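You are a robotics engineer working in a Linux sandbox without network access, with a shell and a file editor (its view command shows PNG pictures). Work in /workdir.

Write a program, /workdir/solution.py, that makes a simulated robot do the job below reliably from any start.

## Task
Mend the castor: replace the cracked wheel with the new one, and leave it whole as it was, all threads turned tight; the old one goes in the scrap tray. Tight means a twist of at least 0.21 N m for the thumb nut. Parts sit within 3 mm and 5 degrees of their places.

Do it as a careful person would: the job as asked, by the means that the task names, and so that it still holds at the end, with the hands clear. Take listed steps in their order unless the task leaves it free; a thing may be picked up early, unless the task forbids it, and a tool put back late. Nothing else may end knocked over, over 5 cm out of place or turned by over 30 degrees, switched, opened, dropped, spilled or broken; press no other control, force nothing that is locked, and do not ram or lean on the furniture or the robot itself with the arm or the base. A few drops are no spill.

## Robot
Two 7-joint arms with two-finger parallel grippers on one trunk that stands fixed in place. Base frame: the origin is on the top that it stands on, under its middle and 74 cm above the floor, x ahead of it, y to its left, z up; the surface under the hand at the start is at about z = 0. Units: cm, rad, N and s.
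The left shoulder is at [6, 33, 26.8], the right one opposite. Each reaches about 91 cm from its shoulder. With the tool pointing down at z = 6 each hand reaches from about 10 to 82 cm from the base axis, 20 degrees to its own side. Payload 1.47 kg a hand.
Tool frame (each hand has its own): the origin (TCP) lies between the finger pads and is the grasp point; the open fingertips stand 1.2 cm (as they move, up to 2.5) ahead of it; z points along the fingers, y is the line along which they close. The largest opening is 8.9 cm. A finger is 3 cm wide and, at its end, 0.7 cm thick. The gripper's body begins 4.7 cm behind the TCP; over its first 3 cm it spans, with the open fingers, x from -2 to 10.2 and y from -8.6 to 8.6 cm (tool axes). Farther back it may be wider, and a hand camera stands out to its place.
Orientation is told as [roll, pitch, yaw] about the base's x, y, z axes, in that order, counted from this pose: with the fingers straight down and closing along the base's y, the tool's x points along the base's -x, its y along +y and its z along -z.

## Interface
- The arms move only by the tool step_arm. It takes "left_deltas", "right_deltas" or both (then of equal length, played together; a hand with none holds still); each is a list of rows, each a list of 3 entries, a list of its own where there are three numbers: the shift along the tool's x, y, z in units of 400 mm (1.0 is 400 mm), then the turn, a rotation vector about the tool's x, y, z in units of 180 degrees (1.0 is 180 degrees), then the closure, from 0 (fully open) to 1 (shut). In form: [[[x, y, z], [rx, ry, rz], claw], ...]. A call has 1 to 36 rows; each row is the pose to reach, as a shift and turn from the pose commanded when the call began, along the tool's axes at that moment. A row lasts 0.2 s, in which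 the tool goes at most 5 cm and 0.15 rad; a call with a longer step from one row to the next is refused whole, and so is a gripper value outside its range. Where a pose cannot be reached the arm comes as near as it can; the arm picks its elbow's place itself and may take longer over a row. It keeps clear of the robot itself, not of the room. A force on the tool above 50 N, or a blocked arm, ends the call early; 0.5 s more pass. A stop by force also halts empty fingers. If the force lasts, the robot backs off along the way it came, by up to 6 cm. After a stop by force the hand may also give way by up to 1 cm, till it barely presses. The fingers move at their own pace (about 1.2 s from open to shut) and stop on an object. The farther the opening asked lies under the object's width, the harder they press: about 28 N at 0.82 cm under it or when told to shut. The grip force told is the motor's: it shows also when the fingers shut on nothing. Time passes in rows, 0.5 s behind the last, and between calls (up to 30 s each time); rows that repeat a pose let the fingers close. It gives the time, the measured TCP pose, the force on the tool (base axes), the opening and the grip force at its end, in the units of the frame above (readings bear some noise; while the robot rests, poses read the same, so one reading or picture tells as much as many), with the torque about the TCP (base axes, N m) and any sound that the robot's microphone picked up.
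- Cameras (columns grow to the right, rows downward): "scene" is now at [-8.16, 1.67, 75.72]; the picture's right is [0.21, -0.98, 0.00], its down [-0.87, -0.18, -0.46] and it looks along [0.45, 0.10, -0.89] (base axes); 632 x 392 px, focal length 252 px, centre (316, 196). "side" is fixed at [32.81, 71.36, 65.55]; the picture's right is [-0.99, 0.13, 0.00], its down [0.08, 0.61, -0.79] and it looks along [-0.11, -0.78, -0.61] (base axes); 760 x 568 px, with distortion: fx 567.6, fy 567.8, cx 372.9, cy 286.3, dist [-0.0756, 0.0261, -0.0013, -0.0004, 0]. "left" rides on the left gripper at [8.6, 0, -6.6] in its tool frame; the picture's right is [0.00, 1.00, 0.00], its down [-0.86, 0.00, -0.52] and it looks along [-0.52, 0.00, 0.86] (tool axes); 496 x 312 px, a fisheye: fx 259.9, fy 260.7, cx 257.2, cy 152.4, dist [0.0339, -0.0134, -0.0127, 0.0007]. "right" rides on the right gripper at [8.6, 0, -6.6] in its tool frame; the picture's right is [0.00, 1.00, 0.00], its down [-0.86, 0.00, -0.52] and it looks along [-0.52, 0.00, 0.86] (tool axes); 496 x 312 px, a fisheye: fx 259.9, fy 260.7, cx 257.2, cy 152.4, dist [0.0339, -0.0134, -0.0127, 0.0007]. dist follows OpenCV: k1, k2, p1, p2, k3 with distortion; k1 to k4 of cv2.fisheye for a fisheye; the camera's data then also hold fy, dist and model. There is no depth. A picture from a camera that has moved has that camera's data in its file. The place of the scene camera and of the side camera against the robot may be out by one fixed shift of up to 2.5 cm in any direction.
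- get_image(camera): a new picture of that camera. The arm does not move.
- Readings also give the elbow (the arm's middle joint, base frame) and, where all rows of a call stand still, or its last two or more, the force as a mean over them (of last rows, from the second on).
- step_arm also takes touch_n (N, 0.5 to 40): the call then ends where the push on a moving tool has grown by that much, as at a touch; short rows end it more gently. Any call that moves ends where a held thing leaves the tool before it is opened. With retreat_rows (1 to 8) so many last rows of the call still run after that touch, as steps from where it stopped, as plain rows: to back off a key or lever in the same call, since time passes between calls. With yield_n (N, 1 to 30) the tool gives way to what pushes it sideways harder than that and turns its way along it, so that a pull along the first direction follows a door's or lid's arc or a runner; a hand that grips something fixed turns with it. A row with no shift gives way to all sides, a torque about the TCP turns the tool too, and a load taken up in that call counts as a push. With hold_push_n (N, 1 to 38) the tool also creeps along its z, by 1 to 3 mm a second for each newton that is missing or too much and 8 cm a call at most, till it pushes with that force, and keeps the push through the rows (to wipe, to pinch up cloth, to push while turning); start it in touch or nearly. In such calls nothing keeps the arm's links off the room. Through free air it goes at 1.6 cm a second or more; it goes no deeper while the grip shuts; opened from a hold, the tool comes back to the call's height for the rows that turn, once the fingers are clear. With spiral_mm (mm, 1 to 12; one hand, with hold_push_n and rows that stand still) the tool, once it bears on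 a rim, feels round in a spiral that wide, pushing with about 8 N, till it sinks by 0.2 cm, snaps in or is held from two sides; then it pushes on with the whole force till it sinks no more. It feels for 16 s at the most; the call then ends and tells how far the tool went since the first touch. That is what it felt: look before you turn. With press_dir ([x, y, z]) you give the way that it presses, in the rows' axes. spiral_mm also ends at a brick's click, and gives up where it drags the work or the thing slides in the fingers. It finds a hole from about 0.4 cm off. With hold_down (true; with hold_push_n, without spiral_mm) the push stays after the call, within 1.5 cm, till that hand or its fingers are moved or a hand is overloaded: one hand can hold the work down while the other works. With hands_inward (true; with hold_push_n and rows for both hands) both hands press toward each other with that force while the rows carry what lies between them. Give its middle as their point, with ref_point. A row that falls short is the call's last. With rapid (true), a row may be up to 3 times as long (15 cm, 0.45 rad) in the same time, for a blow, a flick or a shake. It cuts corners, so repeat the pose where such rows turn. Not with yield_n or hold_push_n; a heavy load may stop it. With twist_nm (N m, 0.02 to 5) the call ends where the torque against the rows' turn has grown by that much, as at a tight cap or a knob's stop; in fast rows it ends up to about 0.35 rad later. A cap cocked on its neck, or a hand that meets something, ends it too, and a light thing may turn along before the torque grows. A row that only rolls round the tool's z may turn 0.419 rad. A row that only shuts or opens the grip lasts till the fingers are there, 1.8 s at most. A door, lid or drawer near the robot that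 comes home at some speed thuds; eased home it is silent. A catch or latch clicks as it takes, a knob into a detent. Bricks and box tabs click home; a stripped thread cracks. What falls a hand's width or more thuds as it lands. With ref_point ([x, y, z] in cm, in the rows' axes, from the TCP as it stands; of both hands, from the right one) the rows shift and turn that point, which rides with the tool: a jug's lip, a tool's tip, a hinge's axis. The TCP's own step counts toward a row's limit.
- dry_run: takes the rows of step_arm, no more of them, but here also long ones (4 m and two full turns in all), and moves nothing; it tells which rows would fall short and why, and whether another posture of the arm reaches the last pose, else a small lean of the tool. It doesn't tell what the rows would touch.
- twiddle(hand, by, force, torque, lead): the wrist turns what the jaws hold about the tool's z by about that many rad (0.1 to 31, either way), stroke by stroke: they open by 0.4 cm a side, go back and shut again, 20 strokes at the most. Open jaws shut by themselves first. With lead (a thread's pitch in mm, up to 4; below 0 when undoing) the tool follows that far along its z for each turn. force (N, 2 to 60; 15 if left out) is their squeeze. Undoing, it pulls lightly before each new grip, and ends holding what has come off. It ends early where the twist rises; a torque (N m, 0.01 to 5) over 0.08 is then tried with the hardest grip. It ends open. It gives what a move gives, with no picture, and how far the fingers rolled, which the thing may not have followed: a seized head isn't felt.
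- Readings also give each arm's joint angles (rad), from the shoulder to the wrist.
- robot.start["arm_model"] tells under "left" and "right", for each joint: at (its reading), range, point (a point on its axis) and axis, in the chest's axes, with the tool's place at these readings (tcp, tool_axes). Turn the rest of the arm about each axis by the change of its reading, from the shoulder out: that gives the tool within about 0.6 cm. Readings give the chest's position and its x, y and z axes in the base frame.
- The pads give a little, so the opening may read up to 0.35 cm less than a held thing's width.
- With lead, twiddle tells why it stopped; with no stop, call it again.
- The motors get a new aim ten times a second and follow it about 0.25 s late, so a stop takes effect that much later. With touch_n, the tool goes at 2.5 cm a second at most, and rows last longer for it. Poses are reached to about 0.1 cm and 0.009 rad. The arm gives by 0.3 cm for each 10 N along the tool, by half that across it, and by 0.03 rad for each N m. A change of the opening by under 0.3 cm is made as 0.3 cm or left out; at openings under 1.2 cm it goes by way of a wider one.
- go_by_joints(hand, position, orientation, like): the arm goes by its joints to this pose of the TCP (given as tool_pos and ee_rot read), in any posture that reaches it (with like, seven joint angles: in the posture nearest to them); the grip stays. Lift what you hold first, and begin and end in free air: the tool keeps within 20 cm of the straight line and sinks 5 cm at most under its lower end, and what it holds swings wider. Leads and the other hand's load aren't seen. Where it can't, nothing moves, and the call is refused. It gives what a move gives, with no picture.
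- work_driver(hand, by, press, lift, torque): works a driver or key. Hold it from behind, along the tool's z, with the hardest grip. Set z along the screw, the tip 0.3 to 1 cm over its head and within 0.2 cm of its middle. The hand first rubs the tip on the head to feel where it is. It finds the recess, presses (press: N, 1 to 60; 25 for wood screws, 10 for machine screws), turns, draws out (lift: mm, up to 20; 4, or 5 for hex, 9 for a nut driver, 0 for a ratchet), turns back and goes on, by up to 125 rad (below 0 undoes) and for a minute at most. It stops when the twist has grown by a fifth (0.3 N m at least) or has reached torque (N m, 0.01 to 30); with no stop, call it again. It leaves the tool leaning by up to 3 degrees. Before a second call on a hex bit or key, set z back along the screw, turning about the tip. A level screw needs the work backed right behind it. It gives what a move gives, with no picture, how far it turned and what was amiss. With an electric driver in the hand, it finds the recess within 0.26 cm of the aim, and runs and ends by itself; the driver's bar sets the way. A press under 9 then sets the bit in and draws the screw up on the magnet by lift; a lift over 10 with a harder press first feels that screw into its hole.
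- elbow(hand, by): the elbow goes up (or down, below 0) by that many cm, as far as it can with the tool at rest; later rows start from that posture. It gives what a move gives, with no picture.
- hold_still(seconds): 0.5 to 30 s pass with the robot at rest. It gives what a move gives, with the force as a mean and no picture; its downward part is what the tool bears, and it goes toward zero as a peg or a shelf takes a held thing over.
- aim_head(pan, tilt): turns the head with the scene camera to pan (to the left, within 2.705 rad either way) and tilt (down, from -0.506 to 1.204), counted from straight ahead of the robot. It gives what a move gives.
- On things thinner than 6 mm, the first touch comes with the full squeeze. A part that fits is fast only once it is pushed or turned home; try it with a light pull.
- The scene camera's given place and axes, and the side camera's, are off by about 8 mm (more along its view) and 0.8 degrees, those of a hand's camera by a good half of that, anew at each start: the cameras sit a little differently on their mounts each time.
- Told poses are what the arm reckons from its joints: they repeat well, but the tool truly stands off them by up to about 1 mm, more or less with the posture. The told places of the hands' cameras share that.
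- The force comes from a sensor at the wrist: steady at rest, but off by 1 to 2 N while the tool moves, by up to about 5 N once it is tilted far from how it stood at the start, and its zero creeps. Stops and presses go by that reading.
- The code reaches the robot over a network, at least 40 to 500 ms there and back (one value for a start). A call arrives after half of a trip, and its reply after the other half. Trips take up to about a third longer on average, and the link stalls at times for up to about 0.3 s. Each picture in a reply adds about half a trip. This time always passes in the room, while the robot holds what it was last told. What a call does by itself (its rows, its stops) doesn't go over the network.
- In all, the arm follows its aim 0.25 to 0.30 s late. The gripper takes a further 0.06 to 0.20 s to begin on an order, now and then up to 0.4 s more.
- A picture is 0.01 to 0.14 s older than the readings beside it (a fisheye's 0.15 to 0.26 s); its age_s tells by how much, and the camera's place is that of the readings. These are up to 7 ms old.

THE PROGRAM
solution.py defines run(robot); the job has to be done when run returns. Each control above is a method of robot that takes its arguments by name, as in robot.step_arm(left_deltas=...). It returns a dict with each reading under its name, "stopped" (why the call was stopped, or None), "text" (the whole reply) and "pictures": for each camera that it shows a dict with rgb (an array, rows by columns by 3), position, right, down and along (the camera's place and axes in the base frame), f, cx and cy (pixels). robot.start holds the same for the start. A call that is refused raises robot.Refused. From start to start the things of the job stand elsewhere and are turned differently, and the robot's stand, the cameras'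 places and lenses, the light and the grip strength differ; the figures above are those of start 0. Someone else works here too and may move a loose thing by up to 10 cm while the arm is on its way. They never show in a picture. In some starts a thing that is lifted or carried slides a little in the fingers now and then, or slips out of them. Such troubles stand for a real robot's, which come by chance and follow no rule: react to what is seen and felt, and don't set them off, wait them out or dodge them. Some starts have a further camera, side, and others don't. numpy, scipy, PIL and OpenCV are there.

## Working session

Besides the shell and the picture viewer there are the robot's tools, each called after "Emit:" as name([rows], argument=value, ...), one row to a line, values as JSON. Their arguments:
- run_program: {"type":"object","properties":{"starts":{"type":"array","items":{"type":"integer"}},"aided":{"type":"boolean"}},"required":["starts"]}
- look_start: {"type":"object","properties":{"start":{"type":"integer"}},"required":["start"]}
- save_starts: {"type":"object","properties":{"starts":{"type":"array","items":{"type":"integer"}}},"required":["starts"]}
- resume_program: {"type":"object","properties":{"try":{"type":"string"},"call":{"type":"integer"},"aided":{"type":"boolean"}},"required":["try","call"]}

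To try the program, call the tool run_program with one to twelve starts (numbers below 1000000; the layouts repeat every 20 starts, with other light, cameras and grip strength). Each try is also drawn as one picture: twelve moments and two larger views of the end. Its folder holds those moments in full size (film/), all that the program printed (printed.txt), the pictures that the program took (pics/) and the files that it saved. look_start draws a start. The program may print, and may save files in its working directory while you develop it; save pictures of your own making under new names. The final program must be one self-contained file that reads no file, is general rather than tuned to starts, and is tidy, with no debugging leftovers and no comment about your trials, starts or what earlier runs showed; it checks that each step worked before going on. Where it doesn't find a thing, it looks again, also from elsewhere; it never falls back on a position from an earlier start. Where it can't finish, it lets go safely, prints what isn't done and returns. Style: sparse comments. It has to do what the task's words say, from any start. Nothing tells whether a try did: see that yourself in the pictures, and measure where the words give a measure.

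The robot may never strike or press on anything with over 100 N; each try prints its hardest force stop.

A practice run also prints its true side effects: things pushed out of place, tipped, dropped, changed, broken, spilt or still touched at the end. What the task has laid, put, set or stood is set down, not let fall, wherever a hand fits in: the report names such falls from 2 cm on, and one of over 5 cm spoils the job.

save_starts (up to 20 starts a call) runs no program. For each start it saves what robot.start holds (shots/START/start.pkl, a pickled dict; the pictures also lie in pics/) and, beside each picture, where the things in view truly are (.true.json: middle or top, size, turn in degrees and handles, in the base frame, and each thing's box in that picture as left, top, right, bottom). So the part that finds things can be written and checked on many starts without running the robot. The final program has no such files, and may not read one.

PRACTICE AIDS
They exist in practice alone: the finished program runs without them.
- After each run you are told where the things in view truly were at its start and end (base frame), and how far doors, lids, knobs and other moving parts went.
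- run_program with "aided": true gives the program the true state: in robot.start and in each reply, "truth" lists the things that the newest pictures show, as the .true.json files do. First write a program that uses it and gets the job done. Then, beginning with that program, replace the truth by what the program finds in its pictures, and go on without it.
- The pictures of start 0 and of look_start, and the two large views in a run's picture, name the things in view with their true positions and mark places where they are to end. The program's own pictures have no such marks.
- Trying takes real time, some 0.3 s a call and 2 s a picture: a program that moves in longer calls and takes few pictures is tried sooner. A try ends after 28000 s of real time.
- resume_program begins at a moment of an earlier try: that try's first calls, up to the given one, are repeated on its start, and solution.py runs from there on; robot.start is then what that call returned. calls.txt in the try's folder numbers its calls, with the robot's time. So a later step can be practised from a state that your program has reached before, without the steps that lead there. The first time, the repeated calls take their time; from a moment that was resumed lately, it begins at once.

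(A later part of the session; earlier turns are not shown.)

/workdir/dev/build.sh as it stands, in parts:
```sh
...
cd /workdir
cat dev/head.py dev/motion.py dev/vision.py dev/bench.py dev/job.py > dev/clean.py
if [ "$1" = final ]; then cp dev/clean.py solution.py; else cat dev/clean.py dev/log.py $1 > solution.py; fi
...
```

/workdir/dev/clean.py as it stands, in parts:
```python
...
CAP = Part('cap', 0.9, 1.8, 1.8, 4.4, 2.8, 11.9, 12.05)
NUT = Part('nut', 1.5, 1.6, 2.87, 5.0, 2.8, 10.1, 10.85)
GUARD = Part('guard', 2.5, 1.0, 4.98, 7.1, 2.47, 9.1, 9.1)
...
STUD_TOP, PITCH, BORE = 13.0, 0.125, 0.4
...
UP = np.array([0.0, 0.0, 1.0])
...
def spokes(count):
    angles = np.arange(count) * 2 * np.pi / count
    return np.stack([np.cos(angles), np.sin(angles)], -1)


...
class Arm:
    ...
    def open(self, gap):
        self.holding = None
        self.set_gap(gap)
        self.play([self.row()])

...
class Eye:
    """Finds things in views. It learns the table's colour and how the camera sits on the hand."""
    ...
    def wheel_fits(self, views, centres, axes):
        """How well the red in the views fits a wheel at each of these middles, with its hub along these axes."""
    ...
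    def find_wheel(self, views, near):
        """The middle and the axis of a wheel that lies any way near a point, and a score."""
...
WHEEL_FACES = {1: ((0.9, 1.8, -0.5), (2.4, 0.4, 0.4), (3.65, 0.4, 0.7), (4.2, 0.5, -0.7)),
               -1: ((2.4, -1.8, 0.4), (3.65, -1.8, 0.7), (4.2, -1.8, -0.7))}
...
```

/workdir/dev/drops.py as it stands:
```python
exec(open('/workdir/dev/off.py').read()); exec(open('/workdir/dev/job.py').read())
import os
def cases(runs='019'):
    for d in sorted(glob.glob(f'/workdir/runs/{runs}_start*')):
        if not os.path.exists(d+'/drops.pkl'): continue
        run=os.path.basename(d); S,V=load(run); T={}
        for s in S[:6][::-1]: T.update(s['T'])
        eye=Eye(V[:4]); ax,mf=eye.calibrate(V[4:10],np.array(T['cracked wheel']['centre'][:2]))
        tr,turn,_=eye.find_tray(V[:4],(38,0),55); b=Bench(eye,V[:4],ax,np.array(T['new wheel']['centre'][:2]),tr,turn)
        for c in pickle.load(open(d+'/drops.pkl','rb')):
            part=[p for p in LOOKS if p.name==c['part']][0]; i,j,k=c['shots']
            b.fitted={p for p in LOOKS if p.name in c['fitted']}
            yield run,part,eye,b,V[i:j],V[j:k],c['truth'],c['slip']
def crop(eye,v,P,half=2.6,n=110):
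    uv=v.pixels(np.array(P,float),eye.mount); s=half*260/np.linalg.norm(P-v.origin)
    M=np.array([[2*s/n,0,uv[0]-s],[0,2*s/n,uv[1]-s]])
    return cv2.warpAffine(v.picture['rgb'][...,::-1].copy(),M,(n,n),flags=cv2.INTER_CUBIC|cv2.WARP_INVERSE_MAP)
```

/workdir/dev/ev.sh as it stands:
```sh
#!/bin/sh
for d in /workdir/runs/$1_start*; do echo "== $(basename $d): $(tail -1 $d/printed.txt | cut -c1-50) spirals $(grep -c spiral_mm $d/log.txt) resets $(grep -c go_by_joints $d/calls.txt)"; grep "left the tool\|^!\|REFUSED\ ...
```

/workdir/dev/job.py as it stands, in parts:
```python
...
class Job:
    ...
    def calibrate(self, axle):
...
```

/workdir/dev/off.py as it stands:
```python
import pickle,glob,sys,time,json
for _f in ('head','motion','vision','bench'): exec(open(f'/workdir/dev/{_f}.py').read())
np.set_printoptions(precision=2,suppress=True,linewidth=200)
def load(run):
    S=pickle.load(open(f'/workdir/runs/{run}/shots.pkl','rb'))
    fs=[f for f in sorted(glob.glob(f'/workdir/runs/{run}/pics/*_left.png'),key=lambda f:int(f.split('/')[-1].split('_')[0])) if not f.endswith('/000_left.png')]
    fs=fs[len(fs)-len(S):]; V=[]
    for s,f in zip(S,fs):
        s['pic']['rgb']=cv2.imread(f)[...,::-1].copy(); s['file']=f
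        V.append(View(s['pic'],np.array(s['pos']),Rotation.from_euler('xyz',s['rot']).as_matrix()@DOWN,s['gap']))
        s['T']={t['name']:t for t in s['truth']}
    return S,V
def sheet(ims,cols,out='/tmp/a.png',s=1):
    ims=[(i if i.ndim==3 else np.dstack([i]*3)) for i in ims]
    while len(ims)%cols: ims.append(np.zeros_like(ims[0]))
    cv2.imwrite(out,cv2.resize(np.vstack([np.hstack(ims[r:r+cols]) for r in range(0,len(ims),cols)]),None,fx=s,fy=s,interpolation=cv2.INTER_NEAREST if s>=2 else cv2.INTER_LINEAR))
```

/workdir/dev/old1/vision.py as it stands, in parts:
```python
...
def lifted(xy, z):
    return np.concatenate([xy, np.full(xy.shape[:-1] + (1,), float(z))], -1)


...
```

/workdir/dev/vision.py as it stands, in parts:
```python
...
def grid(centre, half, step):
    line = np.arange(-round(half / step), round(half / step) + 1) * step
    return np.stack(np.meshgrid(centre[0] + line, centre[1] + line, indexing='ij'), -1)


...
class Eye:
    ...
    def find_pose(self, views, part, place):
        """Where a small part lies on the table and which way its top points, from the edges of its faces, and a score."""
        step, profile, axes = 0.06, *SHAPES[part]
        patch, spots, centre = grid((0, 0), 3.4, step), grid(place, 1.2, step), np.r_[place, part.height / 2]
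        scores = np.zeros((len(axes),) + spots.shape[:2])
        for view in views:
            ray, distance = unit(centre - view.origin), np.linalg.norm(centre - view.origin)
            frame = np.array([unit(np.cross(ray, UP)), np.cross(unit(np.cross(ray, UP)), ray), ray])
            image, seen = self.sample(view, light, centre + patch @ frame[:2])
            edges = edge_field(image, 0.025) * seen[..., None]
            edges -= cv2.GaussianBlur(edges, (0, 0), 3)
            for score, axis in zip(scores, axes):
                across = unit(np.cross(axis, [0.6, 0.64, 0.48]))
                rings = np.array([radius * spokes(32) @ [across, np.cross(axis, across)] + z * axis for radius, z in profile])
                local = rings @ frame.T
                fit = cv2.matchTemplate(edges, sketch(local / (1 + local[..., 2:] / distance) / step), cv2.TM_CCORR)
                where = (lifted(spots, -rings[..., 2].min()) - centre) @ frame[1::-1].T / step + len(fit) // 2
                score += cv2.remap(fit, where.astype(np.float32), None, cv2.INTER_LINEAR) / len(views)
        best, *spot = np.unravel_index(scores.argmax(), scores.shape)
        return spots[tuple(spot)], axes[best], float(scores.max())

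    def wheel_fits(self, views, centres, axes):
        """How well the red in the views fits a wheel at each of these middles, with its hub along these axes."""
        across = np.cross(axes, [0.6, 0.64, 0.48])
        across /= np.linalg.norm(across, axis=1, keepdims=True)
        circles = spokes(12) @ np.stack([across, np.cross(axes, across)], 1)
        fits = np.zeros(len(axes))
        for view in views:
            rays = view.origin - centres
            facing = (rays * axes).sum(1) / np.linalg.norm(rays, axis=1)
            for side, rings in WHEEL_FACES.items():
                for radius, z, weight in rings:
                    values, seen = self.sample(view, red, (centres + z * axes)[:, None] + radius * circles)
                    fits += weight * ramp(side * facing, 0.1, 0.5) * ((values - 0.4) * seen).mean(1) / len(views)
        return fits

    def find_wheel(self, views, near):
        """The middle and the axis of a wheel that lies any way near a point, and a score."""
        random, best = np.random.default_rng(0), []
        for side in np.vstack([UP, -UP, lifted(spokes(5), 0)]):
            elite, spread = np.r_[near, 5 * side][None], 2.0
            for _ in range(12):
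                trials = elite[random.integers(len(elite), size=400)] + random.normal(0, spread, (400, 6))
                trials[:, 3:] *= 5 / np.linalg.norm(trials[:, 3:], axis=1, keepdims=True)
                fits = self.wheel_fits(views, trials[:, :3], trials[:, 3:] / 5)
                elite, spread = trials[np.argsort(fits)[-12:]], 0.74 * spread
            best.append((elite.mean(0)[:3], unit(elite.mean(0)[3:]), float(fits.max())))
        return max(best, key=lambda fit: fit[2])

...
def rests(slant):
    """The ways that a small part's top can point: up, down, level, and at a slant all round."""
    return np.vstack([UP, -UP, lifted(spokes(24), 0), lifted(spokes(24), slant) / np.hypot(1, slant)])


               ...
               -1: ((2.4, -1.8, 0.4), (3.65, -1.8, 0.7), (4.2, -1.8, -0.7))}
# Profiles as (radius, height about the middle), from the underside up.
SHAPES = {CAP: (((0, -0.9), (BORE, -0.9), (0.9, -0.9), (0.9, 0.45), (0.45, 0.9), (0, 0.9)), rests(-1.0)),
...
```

Emit:
run_program(starts=[1,2,5,6,10,13,16,18], aided=true)

```text
start 1: the program ran to its end; ended at 788 s after 438 calls; force stops 0; side effects: none; picture: runs/029_start1/film.png
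truly, at the start (base frame, cm): new wheel middle [42.8, -23.0, 1.8], turned -162.0 degrees; thread guard middle [32.9, -4.9, 9.6], turned -90.0 degrees; thumb nut middle [32.9, -4.9, 10.9], turned -90.0 degrees; axle cap middle [32.9, -4.9, 12.8], turned -90.0 degrees; cracked wheel middle [32.9, -4.9, 7.2], turned -90.0 degrees; castor scrap top [32.9, 25.1, 0.4], turned -90.0 degrees; leaflet middle [62.4, -17.5, 13.3], turned -90.0 degrees; scrap tray middle [32.9, 25.1, 2.0], turned -90.0 degrees
truly, at the end (base frame, cm): new wheel middle [32.9, -4.9, 7.2], turned -96.0 degrees; thread guard middle [32.9, -4.9, 9.6], turned -78.0 degrees; thumb nut middle [32.9, -4.9, 10.9], turned -93.0 degrees; axle cap middle [32.9, -4.9, 12.8], turned -77.0 degrees; cracked wheel middle [33.1, 24.9, 2.2], turned -6.0 degrees; castor scrap top [33.0, 25.1, 0.4], turned -90.0 degrees; leaflet middle [62.8, -17.6, 13.3], turned -91.0 degrees; scrap tray middle [33.0, 25.1, 2.0], turned -90.0 degrees
The castor is mended.

start 2: the program ran to its end; ended at 814 s after 478 calls; force stops 0; side effects: none; picture: runs/029_start2/film.png
truly, at the start (base frame, cm): new wheel middle [33.2, -20.5, 1.8], turned -167.0 degrees; thread guard middle [27.9, -4.9, 9.6], turned -90.0 degrees; thumb nut middle [27.9, -4.9, 10.9], turned -90.0 degrees; axle cap middle [27.9, -4.9, 12.8], turned -90.0 degrees; cracked wheel middle [27.9, -4.9, 7.2], turned -90.0 degrees; castor scrap top [27.9, 25.1, 0.4], turned -90.0 degrees; leaflet middle [56.4, -15.3, 13.3], turned -96.0 degrees; scrap tray middle [27.9, 25.1, 2.0], turned -90.0 degrees
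truly, at the end (base frame, cm): 
The castor is mended.

start 5: the program ran to its end; ended at 351 s after 231 calls; force stops 0; side effects: castor worn was dropped, not set down; picture: runs/029_start5/film.png
truly, at the start (base frame, cm): new wheel middle [12.0, -14.4, 1.8], turned 117.0 degrees; thread guard middle [27.9, -4.9, 9.6], turned -90.0 degrees; thumb nut middle [27.9, -4.9, 10.9], turned -90.0 degrees; axle cap middle [27.9, -4.9, 12.8], turned -90.0 degrees; cracked wheel middle [27.9, -4.9, 7.2], turned -90.0 degrees; castor scrap top [27.9, 25.1, 0.4], turned -90.0 degrees; leaflet middle [50.2, -22.9, 13.3], turned -92.0 degrees; scrap tray middle [27.9, 25.1, 2.0], turned -90.0 degrees
truly, at the end (base frame, cm): new wheel middle [12.0, -14.4, 1.8], turned 117.0 degrees; thread guard middle [55.0, 35.1, 0.5], turned -83.0 degrees; thumb nut middle [49.0, 20.2, 0.8], turned 16.0 degrees; axle cap middle [28.1, -22.0, 0.9], turned -87.0 degrees; cracked wheel middle [-6.8, 9.2, 1.8], turned 24.0 degrees; castor scrap top [27.9, 25.1, 0.4], turned -90.0 degrees; scrap tray middle [27.9, 25.1, 2.0], turned -90.0 degrees
Stopped: a place is out of reach. Not done: put the cracked wheel in the tray; fit the new wheel; fit the guard; tighten the nut; press on the cap.

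start 6: the program ran to its end; ended at 485 s after 283 calls; force stops 0; side effects: none; picture: runs/029_start6/film.png
truly, at the start (base frame, cm): new wheel middle [36.8, -16.4, 1.8], turned -138.0 degrees; thread guard middle [32.9, 5.1, 9.6], turned -90.0 degrees; thumb nut middle [32.9, 5.1, 10.9], turned -90.0 degrees; axle cap middle [32.9, 5.1, 12.8], turned -90.0 degrees; cracked wheel middle [32.9, 5.1, 7.2], turned -90.0 degrees; castor scrap top [32.9, 35.1, 0.4], turned -90.0 degrees; leaflet middle [63.3, -12.1, 13.3], turned -90.0 degrees; scrap tray middle [32.9, 35.1, 2.0], turned -90.0 degrees
truly, at the end (base frame, cm): new wheel middle [43.9, 6.8, -2.0], turned -123.0 degrees; thread guard middle [58.0, 29.0, 0.5], turned -94.0 degrees; thumb nut middle [19.0, -7.1, 0.8], turned -106.0 degrees; axle cap middle [22.0, -15.9, 0.9], turned -94.0 degrees; cracked wheel middle [32.9, 34.0, 2.2], turned 158.0 degrees; castor scrap top [32.8, 35.2, 0.4], turned -90.0 degrees; scrap tray middle [32.8, 35.2, 2.0], turned -90.0 degrees
Stopped: the new wheel is not to be found. Not done: fit the new wheel; fit the guard; tighten the nut; press on the cap.

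start 10: the program ran to its end; ended at 336 s after 206 calls; force stops 0; side effects: none; picture: runs/029_start10/film.png
truly, at the start (base frame, cm): new wheel middle [32.4, -10.3, 1.8], turned 144.0 degrees; thread guard middle [27.9, 5.1, 9.6], turned -90.0 degrees; thumb nut middle [27.9, 5.1, 10.9], turned -90.0 degrees; axle cap middle [27.9, 5.1, 12.8], turned -90.0 degrees; cracked wheel middle [27.9, 5.1, 7.2], turned -90.0 degrees; castor scrap top [27.9, 35.1, 0.4], turned -90.0 degrees; leaflet middle [53.2, -7.7, 13.3], turned -86.0 degrees; scrap tray middle [27.9, 35.1, 2.0], turned -90.0 degrees
truly, at the end (base frame, cm): new wheel middle [32.4, -10.3, 1.8], turned 144.0 degrees; thread guard middle [46.0, 41.1, 0.5], turned -83.0 degrees; thumb nut middle [19.0, -12.9, 0.8], turned -84.0 degrees; axle cap middle [25.0, -22.0, 0.9], turned -86.0 degrees; cracked wheel middle [0.8, 7.2, 4.9], turned 15.0 degrees; castor scrap top [27.9, 35.1, 0.4], turned -90.0 degrees; leaflet middle [53.2, -7.7, 13.3], turned -86.0 degrees
Stopped: a pose is out of reach. Not done: put the cracked wheel in the tray; fit the new wheel; fit the guard; tighten the nut; press on the cap.

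start 13: the program ran to its end; ended at 402 s after 249 calls; force stops 0; side effects: castor worn was dropped, not set down; picture: runs/029_start13/film.png
truly, at the start (base frame, cm): new wheel middle [37.4, -20.1, 1.8], turned -107.0 degrees; thread guard middle [32.9, -4.9, 9.6], turned -90.0 degrees; thumb nut middle [32.9, -4.9, 10.9], turned -90.0 degrees; axle cap middle [32.9, -4.9, 12.8], turned -90.0 degrees; cracked wheel middle [32.9, -4.9, 7.2], turned -90.0 degrees; castor scrap top [32.9, 25.1, 0.4], turned -90.0 degrees; scrap tray middle [32.9, 25.1, 2.0], turned -90.0 degrees; leaflet middle [60.9, -20.4, 13.3], turned -88.0 degrees
truly, at the end (base frame, cm): new wheel middle [37.4, -20.1, 1.8], turned -107.0 degrees; thread guard middle [19.0, 5.0, 0.5], turned -90.0 degrees; thumb nut middle [18.9, -13.1, 0.8], turned -79.0 degrees; axle cap middle [24.8, -22.1, 0.9], turned -96.0 degrees; cracked wheel middle [52.8, -2.2, 2.3], turned -102.0 degrees; castor scrap top [32.9, 25.1, 0.4], turned -90.0 degrees; scrap tray middle [32.9, 25.1, 2.0], turned -90.0 degrees
Stopped: the cracked wheel is not to be found. Not done: put the cracked wheel in the tray; fit the new wheel; fit the guard; tighten the nut; press on the cap.

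start 16: the program ran to its end; ended at 439 s after 265 calls; force stops 0; side effects: castor worn was dropped, not set down; picture: runs/029_start16/film.png
truly, at the start (base frame, cm): new wheel middle [28.8, -25.8, 1.8], turned -156.0 degrees; thread guard middle [27.9, 0.1, 9.6], turned -90.0 degrees; thumb nut middle [27.9, 0.1, 10.9], turned -90.0 degrees; axle cap middle [27.9, 0.1, 12.8], turned -90.0 degrees; cracked wheel middle [27.9, 0.1, 7.2], turned -90.0 degrees; castor scrap top [27.9, 30.1, 0.4], turned -90.0 degrees; leaflet middle [54.2, -11.7, 13.3], turned -90.0 degrees; scrap tray middle [27.9, 30.1, 2.0], turned -90.0 degrees
truly, at the end (base frame, cm): new wheel middle [28.8, -25.8, 1.8], turned -156.0 degrees; thread guard middle [51.9, 37.9, 0.5], turned -90.0 degrees; thumb nut middle [46.1, 29.0, 0.8], turned -16.0 degrees; axle cap middle [22.0, -16.1, 0.9], turned -94.0 degrees; cracked wheel middle [14.1, 16.4, 5.0], turned -148.0 degrees; castor scrap top [27.9, 30.1, 0.4], turned -90.0 degrees; scrap tray middle [27.9, 30.1, 2.0], turned -90.0 degrees
Stopped: the cracked wheel is not to be found. Not done: put the cracked wheel in the tray; fit the new wheel; fit the guard; tighten the nut; press on the cap.

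start 18: the program ran to its end; ended at 380 s after 216 calls; force stops 0; side effects: none; picture: runs/029_start18/film.png
truly, at the start (base frame, cm): new wheel middle [32.2, -25.8, 1.8], turned -115.0 degrees; thread guard middle [27.9, -9.9, 9.6], turned -90.0 degrees; thumb nut middle [27.9, -9.9, 10.9], turned -90.0 degrees; axle cap middle [27.9, -9.9, 12.8], turned -90.0 degrees; cracked wheel middle [27.9, -9.9, 7.2], turned -90.0 degrees; castor scrap top [27.9, 20.1, 0.4], turned -90.0 degrees; leaflet middle [52.5, -16.5, 13.3], turned -92.0 degrees; scrap tray middle [27.9, 20.1, 2.0], turned -90.0 degrees
truly, at the end (base frame, cm): new wheel middle [32.2, -25.8, 1.8], turned -115.0 degrees; thread guard middle [31.0, 7.8, 2.5], turned -24.0 degrees; thumb nut middle [46.0, 31.9, 0.8], turned -57.0 degrees; axle cap middle [43.0, 23.0, 0.9], turned -83.0 degrees; cracked wheel middle [27.9, -9.9, 7.2], turned -90.0 degrees; castor scrap top [27.9, 20.1, 0.4], turned -90.0 degrees; scrap tray middle [27.9, 20.1, 2.0], turned -90.0 degrees
Stopped: the guard is not to be found. Not done: take off the guard; put the cracked wheel in the tray; fit the new wheel; fit the guard; tighten the nut; press on the cap.
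```

```bash
cd /workdir; dev/ev.sh 029 170 | cut -c1-170; for s in 5 6 10 13 16 18; do echo "--- $s"; grep "^=*= \(confirm\|locate\|grab\|recover\|sweep\)\|^#* \(level\|grab\)" runs/029_start$s/log.txt | tail -14 | cut -c1-130; done
```

```text
== 029_start1: The castor is mended. spirals 1 resets 2
! injected cracked wheel [ 3.5 -2.3]
!!! set_down Astray('let go')
! injected new wheel [-7.8  0.1]
!!!! slide_on Astray('let go')
== 029_start10: Stopped: a pose is out of reach. Not done: put the spirals 0 resets 2
! injected cracked wheel [0.2 6.6]
!!! set_down Astray('let go')
  [204] t=334 n=4 p=[42.28, -16.34, 34.21] gap=8.88  left hand out of reach, approached as far as the arm can: row 1 (row 1: joint 1 at its end (1 is at the shoulder); sh
!!!!!! survey Trouble('a pose is out of reach')
!!!!! locate Trouble('a pose is out of reach')
!!!! retrieve Trouble('a pose is out of reach')
!!! take Trouble('a pose is out of reach')
!! carry Trouble('a pose is out of reach')
! scrap Trouble('a pose is out of reach')
== 029_start13: Stopped: the cracked wheel is not to be found. Not spirals 0 resets 2
! injected cracked wheel [7.6 6.7]
!!! set_down Astray('let go')
!!!!! locate Trouble('the cracked wheel is not to be found')
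!!!! retrieve Trouble('the cracked wheel is not to be found')
!!! take Trouble('the cracked wheel is not to be found')
!! carry Trouble('the cracked wheel is not to be found')
! scrap Trouble('the cracked wheel is not to be found')
== 029_start16: Stopped: the cracked wheel is not to be found. Not spirals 0 resets 2
  [144] t=253 n=21 p=[27.93, 0.17, 13.7] gap=0.76 {'touch_n': 12} : the held thing left the tool 
  [180] t=306 n=11 p=[23.0, 12.58, 19.43] gap=5.64  heard: thud T:cracked wheel[14.1, 16.4, 5.0]t90y-148.0
! injected cracked wheel [-6.3  9.7]
!!! set_down Astray('let go')
!!!!! locate Trouble('the cracked wheel is not to be found')
!!!! retrieve Trouble('the cracked wheel is not to be found')
!!! take Trouble('the cracked wheel is not to be found')
!! carry Trouble('the cracked wheel is not to be found')
! scrap Trouble('the cracked wheel is not to be found')
== 029_start18: Stopped: the guard is not to be found. Not done: t spirals 0 resets 2
  [145] t=266 n=21 p=[25.52, 11.21, 9.55] gap=2.68  : the held thing left the tool T:thread guard[27.0, 9.4, 2.5]t87y-25.0
!!!!! locate Trouble('the guard is not to be found')
!!!! retrieve Trouble('the guard is not to be found')
!!! take Trouble('the guard is not to be found')
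!! carry Trouble('the guard is not to be found')
! park Trouble('the guard is not to be found')
== 029_start2: The castor is mended. spirals 0 resets 3
! injected cracked wheel [-1.9  7.4]
!!! set_down Astray('let go')
! injected new wheel [-3.4 -6.4]
!!!! slide_on Astray('let go')
!!!!! pick Astray('the nut is not as it was left')
!!!! take Astray('the nut is not as it was left')
== 029_start5: Stopped: a place is out of reach. Not done: put th spirals 0 resets 2
! injected cracked wheel [-2.4 12.2]
!!! set_down Astray('let go')
  [216] t=340 n=14 p=[-0.12, 12.88, 27.79] gap=8.88  heard: thud T:cracked wheel[-6.8, 9.2, 1.8]t0y24.0
!!!!!!! grips Trouble('a place is out of reach')
!!!!!! grab Trouble('a place is out of reach')
!!!!! recover_wheel Trouble('a place is out of reach')
!!!! retrieve Trouble('a place is out of reach')
!!! take Trouble('a place is out of reach')
!! carry Trouble('a place is out of reach')
! scrap Trouble('a place is out of reach')
== 029_start6: Stopped: the new wheel is not to be found. Not don spirals 0 resets 2
! injected cracked wheel [ 7.7 -4.5]
!!! set_down Astray('let go')
! injected new wheel [5.7 3.1]
!!!! slide_on Astray('let go')
!!!!!! locate Trouble('the new wheel is not to be found')
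!!!!! retrieve Trouble('the new wheel is not to be found')
!!!! take Trouble('the new wheel is not to be found')
!!! carry Trouble('the new wheel is not to be found')
!! put_on Trouble('the new wheel is not to be found')
! fit Trouble('the new wheel is not to be found')
--- 5
====== sweep -> ([15.94  2.93],0.00,1.29)
====== sweep -> ([14.08 -9.16],2.20,0.62)
====== sweep -> ([25.4  -5.69],0.00,0.56)
====== sweep -> ([-0.16 12.9 ],0.00,1.22)
====== confirm -> ([-6.92  9.25],-0.35,[-0.16  0.06  0.99])
===== locate -> ([-6.92  9.25],-0.35,[-0.16  0.06  0.99])
###### grab cracked wheel [-6.92  9.25] -0.35 [-0.16  0.06  0.99]
--- 6
====== sweep -> ([35.29 -7.74],2.20,1.13)
====== confirm -> ([35.09 -7.77],0.80,[-0.07  0.26  0.96])
===== locate -> ([35.09 -7.77],0.80,[-0.07  0.26  0.96])
###### grab cracked wheel [35.09 -7.77] 0.80 [-0.07  0.26  0.96]
====== grab -> True
===== recover_wheel -> True
====== sweep -> ([ 36.83 -17.  ],0.00,0.98)
======= sweep -> ([32.91 28.62],5.40,0.74)
======= sweep -> ([33.85  2.83],0.00,0.64)
======= sweep -> ([28.45  4.7 ],0.00,0.39)
======= sweep -> ([29.03  5.92],0.00,0.47)
======= sweep -> ([37.77 31.99],5.40,0.32)
======= sweep -> ([37.93 32.39],5.40,0.41)
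======= sweep -> ([27.94 32.02],0.00,0.25)
--- 10
====== sweep -> ([27.66  2.6 ],0.00,0.67)
====== sweep -> ([35.82 -6.17],2.20,0.55)
====== sweep -> ([-2.66  7.03],0.00,0.54)
====== sweep -> ([2.71 8.84],0.00,0.41)
====== sweep -> ([23.89  6.85],0.00,0.35)
--- 13
====== sweep -> ([50.63 -0.43],0.00,1.00)
====== sweep -> ([33.73 -7.15],0.00,0.67)
====== sweep -> ([ 38.87 -14.65],2.20,0.57)
====== sweep -> ([50.21 -6.06],0.00,0.46)
====== sweep -> ([28.97 -3.98],0.00,0.45)
====== sweep -> ([55.98  1.3 ],0.00,0.41)
====== sweep -> ([ 42.33 -22.9 ],0.00,0.24)
--- 16
====== sweep -> ([28.1  -0.03],5.40,1.16)
====== confirm -> ([28.    0.17],5.15,[ 0.01 -0.02  1.  ])
===== locate -> ([28.    0.17],5.15,[ 0.01 -0.02  1.  ])
##### grab cracked wheel [27.94  0.18] 5.40
===== grab -> True
====== sweep -> ([ 27.92 -19.31],2.20,0.81)
====== sweep -> ([12.61 16.9 ],0.00,0.66)
====== sweep -> ([25.66 -0.92],0.00,0.59)
====== sweep -> ([31.42 -1.5 ],0.00,0.47)
====== sweep -> ([18.26 17.06],5.40,0.30)
====== sweep -> ([ 33.46 -22.71],2.20,0.24)
--- 18
====== sweep -> ([30.83  7.04],2.20,0.52)
======= sweep -> ([30.82  7.36],1.90,0.52)
====== sweep -> ([30.94 -4.41],7.50,0.43)
======= sweep -> ([31.6 -6.2],6.30,0.26)
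====== sweep -> ([22.52 26.04],2.20,0.42)
======= sweep -> ([22.63 25.77],2.20,0.25)
====== sweep -> ([ 31.77 -14.07],0.00,0.35)
====== sweep -> ([29.8  10.11],2.20,0.35)
```

```bash
cd /workdir; for s in 1 2 5 6 10 13 16 18; do echo "--- $s"; grep -o "^! injected.*\|T:\(cracked wheel\|new wheel\|thread guard\)\[[^]]*\]t[0-9]*\|^#* level.*\|^=* confirm.*\|^=* grab.*" runs/029_start$s/log.txt | awk '/injected|t8[0-9]|t9[0-9]/{f=1} f' | grep -v "t0$" | head -14 | cut -c1-110; done
```

```text
--- 1
! injected cracked wheel [ 3.5 -2.3]
====== confirm -> ([ 49.29 -12.75],0.14,[ 0.15 -0.01 -0.99])
T:cracked wheel[49.2, -12.6, 4.5]t174
====== grab -> True
T:cracked wheel[33.1, 24.6, 7.7]t174
T:cracked wheel[33.0, 24.6, 2.8]t174
T:cracked wheel[33.2, 24.8, 2.4]t174
T:cracked wheel[33.1, 24.9, 2.2]t180
T:new wheel[25.1, -4.8, 16.5]t8
T:new wheel[22.7, 2.2, 2.2]t5
! injected new wheel [-7.8  0.1]
======= confirm -> ([22.71  2.12],0.38,[-0.1   0.02  1.  ])
T:new wheel[22.7, 2.1, 2.2]t5
T:new wheel[22.7, 2.1, 4.8]t5
--- 2
! injected cracked wheel [-1.9  7.4]
====== confirm -> ([20.29  9.21],-0.12,[ 0.04  0.02 -1.  ])
T:cracked wheel[20.3, 9.1, 1.8]t180
T:cracked wheel[20.3, 9.1, 4.3]t180
====== grab -> True
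T:cracked wheel[28.0, 24.8, 5.9]t179
T:cracked wheel[28.1, 24.8, 2.3]t179
! injected new wheel [-3.4 -6.4]
======= confirm -> ([ 23.26 -11.48],2.20,[-0.31 -0.4   0.86])
======= grab -> True
####### level new wheel 0.53
======= confirm -> ([52.14 40.93],-0.04,[-0.   -0.01  1.  ])
======= confirm -> ([57.26 36.89],0.00,[0. 0. 1.])
--- 5
! injected cracked wheel [-2.4 12.2]
T:cracked wheel[16.9, 1.3, -0.4]t161
T:cracked wheel[16.2, 2.0, -0.4]t161
T:cracked wheel[15.2, 3.2, -0.4]t161
T:cracked wheel[14.2, 4.4, -0.4]t161
T:cracked wheel[14.1, 4.5, -0.4]t161
T:cracked wheel[13.1, 5.7, -0.4]t161
T:cracked wheel[12.4, 6.6, -0.4]t161
T:cracked wheel[11.4, 7.8, -0.4]t161
T:cracked wheel[10.2, 9.4, -0.4]t161
T:cracked wheel[9.2, 10.7, -0.4]t161
T:cracked wheel[9.1, 10.7, -0.4]t161
T:cracked wheel[8.2, 12.0, -0.4]t161
T:cracked wheel[7.2, 13.3, -0.4]t161
--- 6
! injected cracked wheel [ 7.7 -4.5]
====== confirm -> ([35.09 -7.77],0.80,[-0.07  0.26  0.96])
T:cracked wheel[35.1, -7.6, 5.4]t13
====== grab -> True
T:cracked wheel[32.8, 34.3, 3.6]t13
T:cracked wheel[32.8, 34.3, 3.3]t12
! injected new wheel [5.7 3.1]
T:new wheel[43.9, 6.8, -2.0]t180
--- 10
T:cracked wheel[0.8, 7.2, 4.9]t90
! injected cracked wheel [0.2 6.6]
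--- 13
! injected cracked wheel [7.6 6.7]
--- 16
T:cracked wheel[14.1, 16.4, 5.0]t90
! injected cracked wheel [-6.3  9.7]
--- 18
T:thread guard[27.0, 9.4, 2.5]t87
T:thread guard[31.0, 7.8, 2.5]t90
```

View /workdir/runs/029_start6/film.png

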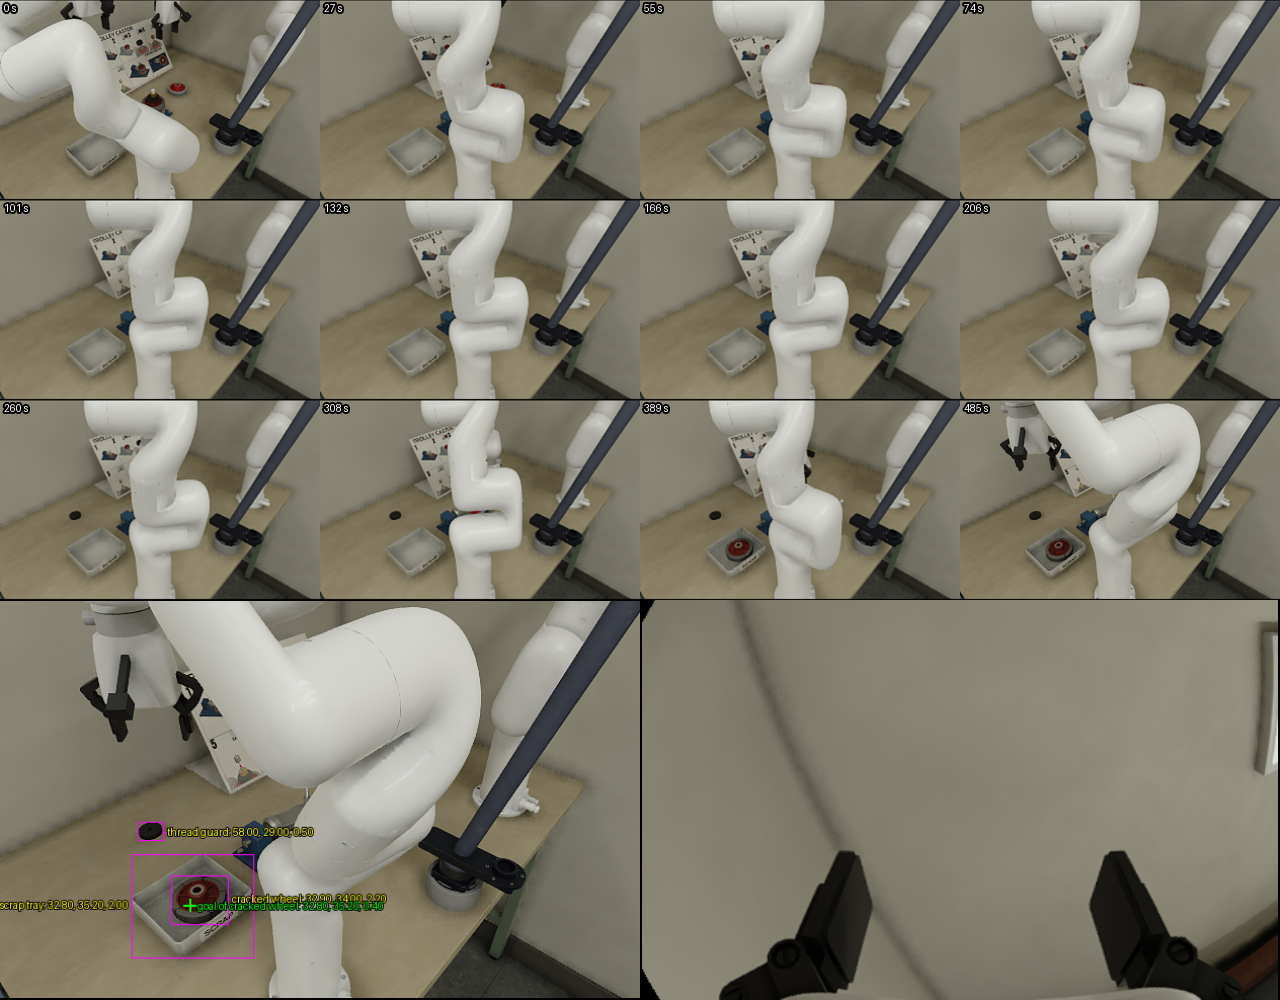

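```bash
cd /workdir/dev; cat > /tmp/w6.py <<'E'
exec(open('/workdir/dev/drops.py').read())
def setup(run):
    S,V=load(run); T={}
    for s in S[:6][::-1]: T.update(s['T'])
    eye=Eye(V[:4]); ax,mf=eye.calibrate(V[4:10],np.array(T['cracked wheel']['centre'][:2]))
    return S,V,eye,ax
if __name__=='__main__':
  ims=[]
  for run,P,name in (('029_start16',(14.1,16.4,5),'w'),('029_start13',(52.8,-2.2,2.3),'w'),('029_start18',(31,7.8,2.5),'g')):
    S,V,eye,ax=setup(run); P=np.array(P)
    near=[i for i,s in enumerate(S) if i>14 and np.linalg.norm(np.array(s['pos'][:2])-P[:2])<(3.5 if name=='w' else 1.2)][:4]
    print(run,[(i,S[i]['pos']) for i in near],[(t['name'],t['centre'],t['tilt']) for t in S[near[0]]['truth'] if 'tilt' in t and np.linalg.norm(t['centre']-P)<4])
    if name=='w':
        c,a,s=eye.find_wheel([V[i] for i in near],P+[1,1,-2]); print((c-P).round(2),a,s)
    ims+=[crop(eye,V[i],P,9 if name=='w' else 5,220) for i in near]+[np.zeros((220,220,3),np.uint8)]*(4-len(near))
  sheet(ims,4)
E
python3 /tmp/w6.py
```

```text
029_start16 [(27, [12.74, 16.9, 16.91]), (28, [12.53, 16.92, 17.03]), (29, [12.68, 16.93, 17.03]), (30, [12.54, 16.86, 16.96])] [('cracked wheel', [14.1, 16.4, 5.0], 90)]
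[-0.54  1.46 -5.55] [-0.34  0.61  0.71] 0.3565004664554313
029_start13 [(15, [50.63, -0.43, 30.17]), (16, [50.63, -0.44, 30.27]), (17, [50.67, -0.42, 30.21]), (18, [50.57, -0.47, 30.23])] [('cracked wheel', [52.8, -2.2, 2.3], 156)]
[ 0.15  0.03 -0.26] [ 0.42  0.02 -0.91] 0.9105343833565711
029_start18 [(15, [30.8, 6.93, 22.02]), (16, [30.86, 7.09, 13.13]), (17, [30.8, 7.03, 13.24]), (27, [29.9, 8.0, 40.04])] [('thread guard', [31.0, 7.8, 2.5], 90)]
```

View /tmp/a.png

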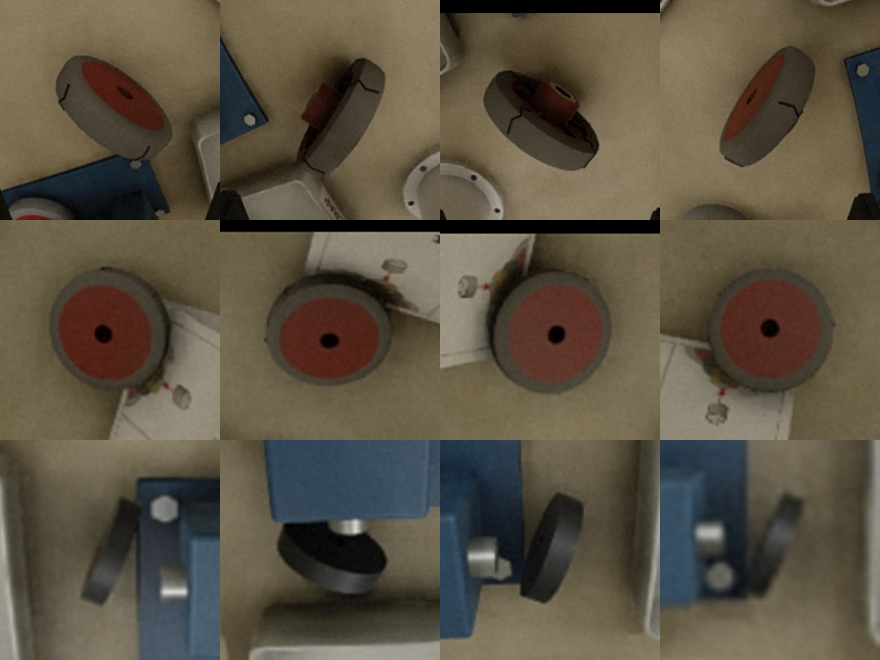

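```bash
cd /workdir/dev; python3 - <<'E'
def sub(f,a,b,n=1):
    s=open(f).read(); assert s.count(a)>=1,(f,a); assert n==0 or s.count(a)==n,(f,a,s.count(a)); open(f,'w').write(s.replace(a,b))
sub('vision.py','''        step, profile, axes = 0.06, *SHAPES[part]
        patch, spots, centre = grid((0, 0), 3.4, step), grid(place, 1.2, step), np.r_[place, part.height / 2]
''','''        step, profile, axes = SHAPES[part]
        patch, spots, centre = grid((0, 0), 57 * step, step), grid(place, 20 * step, step), np.r_[place, 15 * step]
''')
s=open('vision.py').read(); a=s.index('# Profiles as')
s=s[:a]+'''# The size of a pixel in a sketch, the profile as (radius, height about the middle) from the underside up, and the rests.
SHAPES = {CAP: (0.06, ((0, -0.9), (BORE, -0.9), (0.9, -0.9), (0.9, 0.45), (0.45, 0.9), (0, 0.9)), rests(-1.0)),
          NUT: (0.06, ((0, -0.8), (BORE, -0.8), (0.93, -0.8), (0.93, -0.2), (1.5, -0.2), (1.5, 0.8), (BORE, 0.8), (0, 0.8)),
                rests(0.95)),
          GUARD: (0.1, ((0, -0.5), (BORE, -0.5), (2.5, -0.5), (2.5, 0.5), (BORE, 0.5), (0, 0.5)),
                  np.vstack([UP, lifted(spokes(24), 0)]))}
'''
open('vision.py','w').write(s)
E
cat > /tmp/w7.py <<'E'
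__name__='x'; exec(open('/tmp/w6.py').read())
K=[(r,e,n,np.array(t['centre']),t['tilt']) for r,e,b,f,n,t in pickle.load(open('/tmp/wheels.pkl','rb')) if t['centre'][2]>0]
S,V,eye,ax=setup('029_start16'); K.append(('16',eye,V[27:31],np.array((14.1,16.4,5)),90))
S,V,eye,ax=setup('029_start10'); P=np.array((0.8,7.2,4.9)); near=[i for i,s in enumerate(S) if i>14 and np.linalg.norm(np.array(s['pos'][:2])-P[:2])<14]; print([(i,S[i]['pos']) for i in near]); K.append(('10',eye,[V[i] for i in near[:4]],P,90))
src=open('/workdir/dev/vision.py').read(); import textwrap
fn=textwrap.dedent(src[src.index('    def wheel_fits'):src.index('    def find_wheel')])
for lo,hi in ((0.1,0.5),(0.05,0.3),(0.0,0.2)):
    exec(fn.replace('0.1, 0.5',f'{lo}, {hi}')); print(lo,hi); rng=np.random.default_rng(0)
    for r,e,n,P,t in K:
        for v in n: v.layers={}
        type(e).wheel_fits=wheel_fits; Eye.wheel_fits=wheel_fits
        for k in range(2):
            c,a,s=e.find_wheel(n,np.r_[P[:2]+rng.normal(0,1.2,2),2.2]); print('  ',r[-2:],t,(c-P).round(1),f'{np.degrees(np.arccos(a[2])):.0f} {np.degrees(np.arctan2(a[1],a[0])):.0f} {s:.2f}',end=' |')
        print()
print('guards')
for run, part, eye, b, far, near, t, slip in cases('019'):
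    if part is GUARD and t:
        P=np.array(t['centre']); p,a,s=eye.find_pose(near,GUARD,P[:2]+[0.5,-0.4]); print(run,t['tilt'],(p-P[:2]).round(2),a,round(s,2),'empty',round(eye.find_pose(near,GUARD,P[:2]+[0,6])[2],2))
S,V,eye,ax=setup('029_start18'); print(eye.find_pose(V[16:18],GUARD,np.array([30.8,7.3])),eye.find_pose(V[15:19],GUARD,np.array([30.8,7.3])))
E
python3 /tmp/w7.py
```

```text
[(23, [-2.72, 7.1, 30.32]), (24, [3.34, 5.99, 30.26]), (25, [3.23, 6.02, 30.21]), (30, [2.75, 8.89, 30.21]), (31, [2.71, 8.8, 30.29]), (32, [2.7, 8.8, 30.18]), (33, [2.75, 8.84, 30.26])]
0.1 0.5
   t1 156 [ 0.1 -0.1  0.1] 157 82 0.94 |   t1 156 [ 0.1 -0.1  0.1] 157 81 0.94 |
   18 63 [-0.1 -0.   0.2] 62 180 0.62 |   18 63 [-0.1  0.   0.2] 62 180 0.62 |
   t2 0 [ 0.1 -0.1 -0. ] 2 103 1.12 |   t2 0 [ 0.1 -0.1  0. ] 2 128 1.12 |
   t3 0 [ 0.1 -0.  -0.2] 4 167 1.00 |   t3 0 [ 0.1  0.  -0.2] 4 160 1.00 |
   t5 58 [-0.  0.  0.] 57 179 0.74 |   t5 58 [-0.  0.  0.] 57 180 0.74 |
   t8 0 [ 0.1 -0.1 -0.2] 1 -124 1.04 |   t8 0 [ 0.1 -0.1 -0.2] 1 -133 1.04 |
   16 90 [-0.5  1.5 -5.5] 44 119 0.36 |   16 90 [-0.5  1.5 -5.5] 44 119 0.36 |
   10 90 [-0.2  0.6  2.5] 66 6 0.23 |   10 90 [-0.2  0.9  2.7] 67 5 0.23 |
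0.05 0.3
   t1 156 [ 0.1 -0.1  0.1] 157 82 0.94 |   t1 156 [ 0.1 -0.1  0.1] 157 81 0.94 |
   18 63 [-0.1  0.   0. ] 63 -179 0.71 |   18 63 [-0. -0. -0.] 63 -179 0.71 |
   t2 0 [ 0.1 -0.1 -0. ] 1 91 1.12 |   t2 0 [ 0.1 -0.1 -0. ] 1 99 1.12 |
   t3 0 [ 0.1 -0.  -0.2] 3 171 1.00 |   t3 0 [ 0.1 -0.  -0.2] 4 168 1.00 |
   t5 58 [-0.1  0.1  0. ] 57 180 0.79 |   t5 58 [-0.   0.   0.1] 57 180 0.79 |
   t8 0 [ 0.1 -0.1 -0.2] 1 -141 1.04 |   t8 0 [ 0.  -0.1 -0.2] 1 177 1.04 |
   16 90 [-0.7  1.3  0. ] 89 122 0.74 |   16 90 [-0.7  1.3  0. ] 89 122 0.74 |
   10 90 [-0.1 -0.5 -1.1] 58 98 0.30 |   10 90 [-0.1 -0.5 -1.3] 58 98 0.30 |
0.0 0.2
   t1 156 [ 0.1 -0.1  0.1] 157 82 0.94 |   t1 156 [ 0.1 -0.1  0.1] 156 81 0.94 |
   18 63 [-0.  0.  0.] 63 -179 0.71 |   18 63 [-0. -0. -0.] 63 -179 0.71 |
   t2 0 [ 0.1 -0.1 -0. ] 1 126 1.12 |   t2 0 [ 0.1 -0.1  0. ] 2 122 1.12 |
   t3 0 [ 0.1 -0.  -0.2] 3 166 1.00 |   t3 0 [ 0.1  0.  -0.2] 3 168 1.00 |
   t5 58 [-0.   0.   0.1] 57 180 0.82 |   t5 58 [-0.   0.   0.1] 58 180 0.82 |
   t8 0 [ 0.1 -0.1 -0.2] 1 -154 1.04 |   t8 0 [ 0.  -0.1 -0.2] 1 177 1.04 |
   16 90 [-0.7  1.3  0. ] 90 122 0.84 |   16 90 [-0.6  1.3  0. ] 90 122 0.83 |
   10 90 [ 0.1 -0.7 -0.3] 60 98 0.32 |   10 90 [ 0.  -0.7 -0.4] 60 98 0.32 |
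guards
019_start1 180 [ 0.  -0.1] [0. 0. 1.] 6.79 empty 1.51
019_start12 180 [0. 0.] [0. 0. 1.] 8.44 empty 0.95
019_start18 0 [0. 0.] [0. 0. 1.] 7.29 empty 0.94
019_start2 0 [ 0.1 -0.1] [0. 0. 1.] 8.82 empty 0.77
019_start3 180 [ 0.1 -0.1] [0. 0. 1.] 6.23 empty 0.43
019_start5 14 [-0.2  0. ] [0. 0. 1.] 3.67 empty 1.79
019_start8 0 [ 0.1 -0.1] [0. 0. 1.] 6.76 empty 1.14
(array([30.8,  7.9]), array([0.26, 0.97, 0.  ]), 5.753291845321655) (array([31. ,  7.9]), array([0.5 , 0.87, 0.  ]), 4.627284586429596)
```

```bash
cd /workdir/dev; cat > /tmp/w8.py <<'E'
exec(open('/tmp/w7.py').read().split('for lo,hi')[0])
for (lo,hi),hub in (((0.0,0.25),((0.9,1.8,-0.3),(1.45,1.1,0.5),(2.6,0.4,0.2),(3.65,0.4,0.6),(4.2,0.5,-0.7))),((0.0,0.25),((0.9,1.8,-0.4),(1.45,1.2,0.6),(3.65,0.4,0.7),(4.2,0.5,-0.7))),((0.0,0.2),((0.9,1.8,-0.3),(1.45,1.4,0.5),(3.65,0.4,0.8),(4.2,0.5,-0.7)))):
    exec(fn.replace('0.1, 0.5',f'{lo}, {hi}')); print(lo,hi,hub); rng=np.random.default_rng(0); WHEEL_FACES[1]=hub
    for r,e,n,P,t in K[:-1]:
        for v in n: v.layers={}
        type(e).wheel_fits=wheel_fits; Eye.wheel_fits=wheel_fits
        for k in range(2):
            c,a,s=e.find_wheel(n,np.r_[P[:2]+rng.normal(0,1.2,2),2.2]); print('  ',r[-2:],t,(c-P).round(1),f'{np.degrees(np.arccos(a[2])):.0f} {np.degrees(np.arctan2(a[1],a[0])):.0f} {s:.2f}',end=' |')
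        m=wheel_fits(e,n,(c-1.4*a)[None],-a[None]); print(' mirrored',m.round(2))
E
python3 /tmp/w8.py
```

```text
[(23, [-2.72, 7.1, 30.32]), (24, [3.34, 5.99, 30.26]), (25, [3.23, 6.02, 30.21]), (30, [2.75, 8.89, 30.21]), (31, [2.71, 8.8, 30.29]), (32, [2.7, 8.8, 30.18]), (33, [2.75, 8.84, 30.26])]
0.0 0.25 ((0.9, 1.8, -0.3), (1.45, 1.1, 0.5), (2.6, 0.4, 0.2), (3.65, 0.4, 0.6), (4.2, 0.5, -0.7))
   t1 156 [ 0.1 -0.1  0.1] 157 82 0.94 |   t1 156 [ 0.1 -0.1  0.1] 156 81 0.94 | mirrored [0.88]
   18 63 [-0.   0.   0.1] 63 -179 0.72 |   18 63 [-0.  0.  0.] 63 -179 0.72 | mirrored [0.59]
   t2 0 [ 0.1 -0.1 -0. ] 1 168 0.98 |   t2 0 [ 0.2 -0.1 -0. ] 1 134 0.98 | mirrored [0.92]
   t3 0 [ 0.2 -0.1 -0.1] 2 -164 0.88 |   t3 0 [ 0.2 -0.1 -0.1] 2 -162 0.88 | mirrored [0.78]
   t5 58 [-0.   0.   0.1] 57 180 0.77 |   t5 58 [-0.  -0.   0.1] 57 -180 0.77 | mirrored [0.66]
   t8 0 [ 0.2 -0.1  0. ] 1 168 0.91 |   t8 0 [ 0.2 -0.1 -0. ] 1 156 0.91 | mirrored [0.84]
   16 90 [-0.6  1.3  0. ] 89 122 0.77 |   16 90 [-0.6  1.3 -0. ] 90 122 0.77 | mirrored [0.73]
0.0 0.25 ((0.9, 1.8, -0.4), (1.45, 1.2, 0.6), (3.65, 0.4, 0.7), (4.2, 0.5, -0.7))
   t1 156 [ 0.1 -0.1  0.1] 157 82 0.94 |   t1 156 [ 0.1 -0.1  0.1] 156 81 0.94 | mirrored [0.82]
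   18 63 [-0.  0.  0.] 63 -179 0.72 |   18 63 [-0.  0. -0.] 63 -179 0.73 | mirrored [0.59]
   t2 0 [ 0.1 -0.2  0.1] 1 103 1.00 |   t2 0 [ 0.1 -0.2  0. ] 1 150 0.99 | mirrored [0.92]
   t3 0 [ 0.2 -0.1 -0.1] 2 -169 0.90 |   t3 0 [ 0.2 -0.1 -0.1] 2 171 0.90 | mirrored [0.78]
   t5 58 [-0.  -0.   0.2] 57 -180 0.79 |   t5 58 [-0.   0.   0.1] 57 180 0.79 | mirrored [0.66]
   t8 0 [ 0.2 -0.1  0.1] 0 41 0.95 |   t8 0 [ 0.2 -0.1  0.1] 0 -46 0.95 | mirrored [0.82]
   16 90 [ 0.1  0.1 -0. ] 90 -58 0.77 |   16 90 [ 0.1  0.1 -0. ] 90 -58 0.77 | mirrored [0.69]
0.0 0.2 ((0.9, 1.8, -0.3), (1.45, 1.4, 0.5), (3.65, 0.4, 0.8), (4.2, 0.5, -0.7))
   t1 156 [ 0.1 -0.1  0.1] 157 82 0.94 |   t1 156 [ 0.1 -0.1  0.1] 156 81 0.94 | mirrored [0.88]
   18 63 [ 0. -0. -0.] 64 -179 0.70 |   18 63 [ 0.  0. -0.] 64 -179 0.70 | mirrored [0.59]
   t2 0 [ 0.1 -0.1  0.2] 1 81 1.05 |   t2 0 [ 0.1 -0.1  0.2] 1 116 1.05 | mirrored [0.9]
   t3 0 [ 0.2 -0.1 -0. ] 2 -180 0.91 |   t3 0 [ 0.2 -0.1 -0.1] 3 -170 0.91 | mirrored [0.78]
   t5 58 [-0.1  0.   0. ] 57 180 0.76 |   t5 58 [-0.1  0.  -0. ] 57 180 0.76 | mirrored [0.67]
   t8 0 [ 0.1 -0.1  0.2] 1 -162 0.97 |   t8 0 [ 0.1 -0.   0.2] 1 160 0.98 | mirrored [0.81]
   16 90 [ 0.1  0.1 -0. ] 90 -58 0.75 |   16 90 [ 0.1  0.1 -0. ] 90 -58 0.75 | mirrored [0.65]
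```

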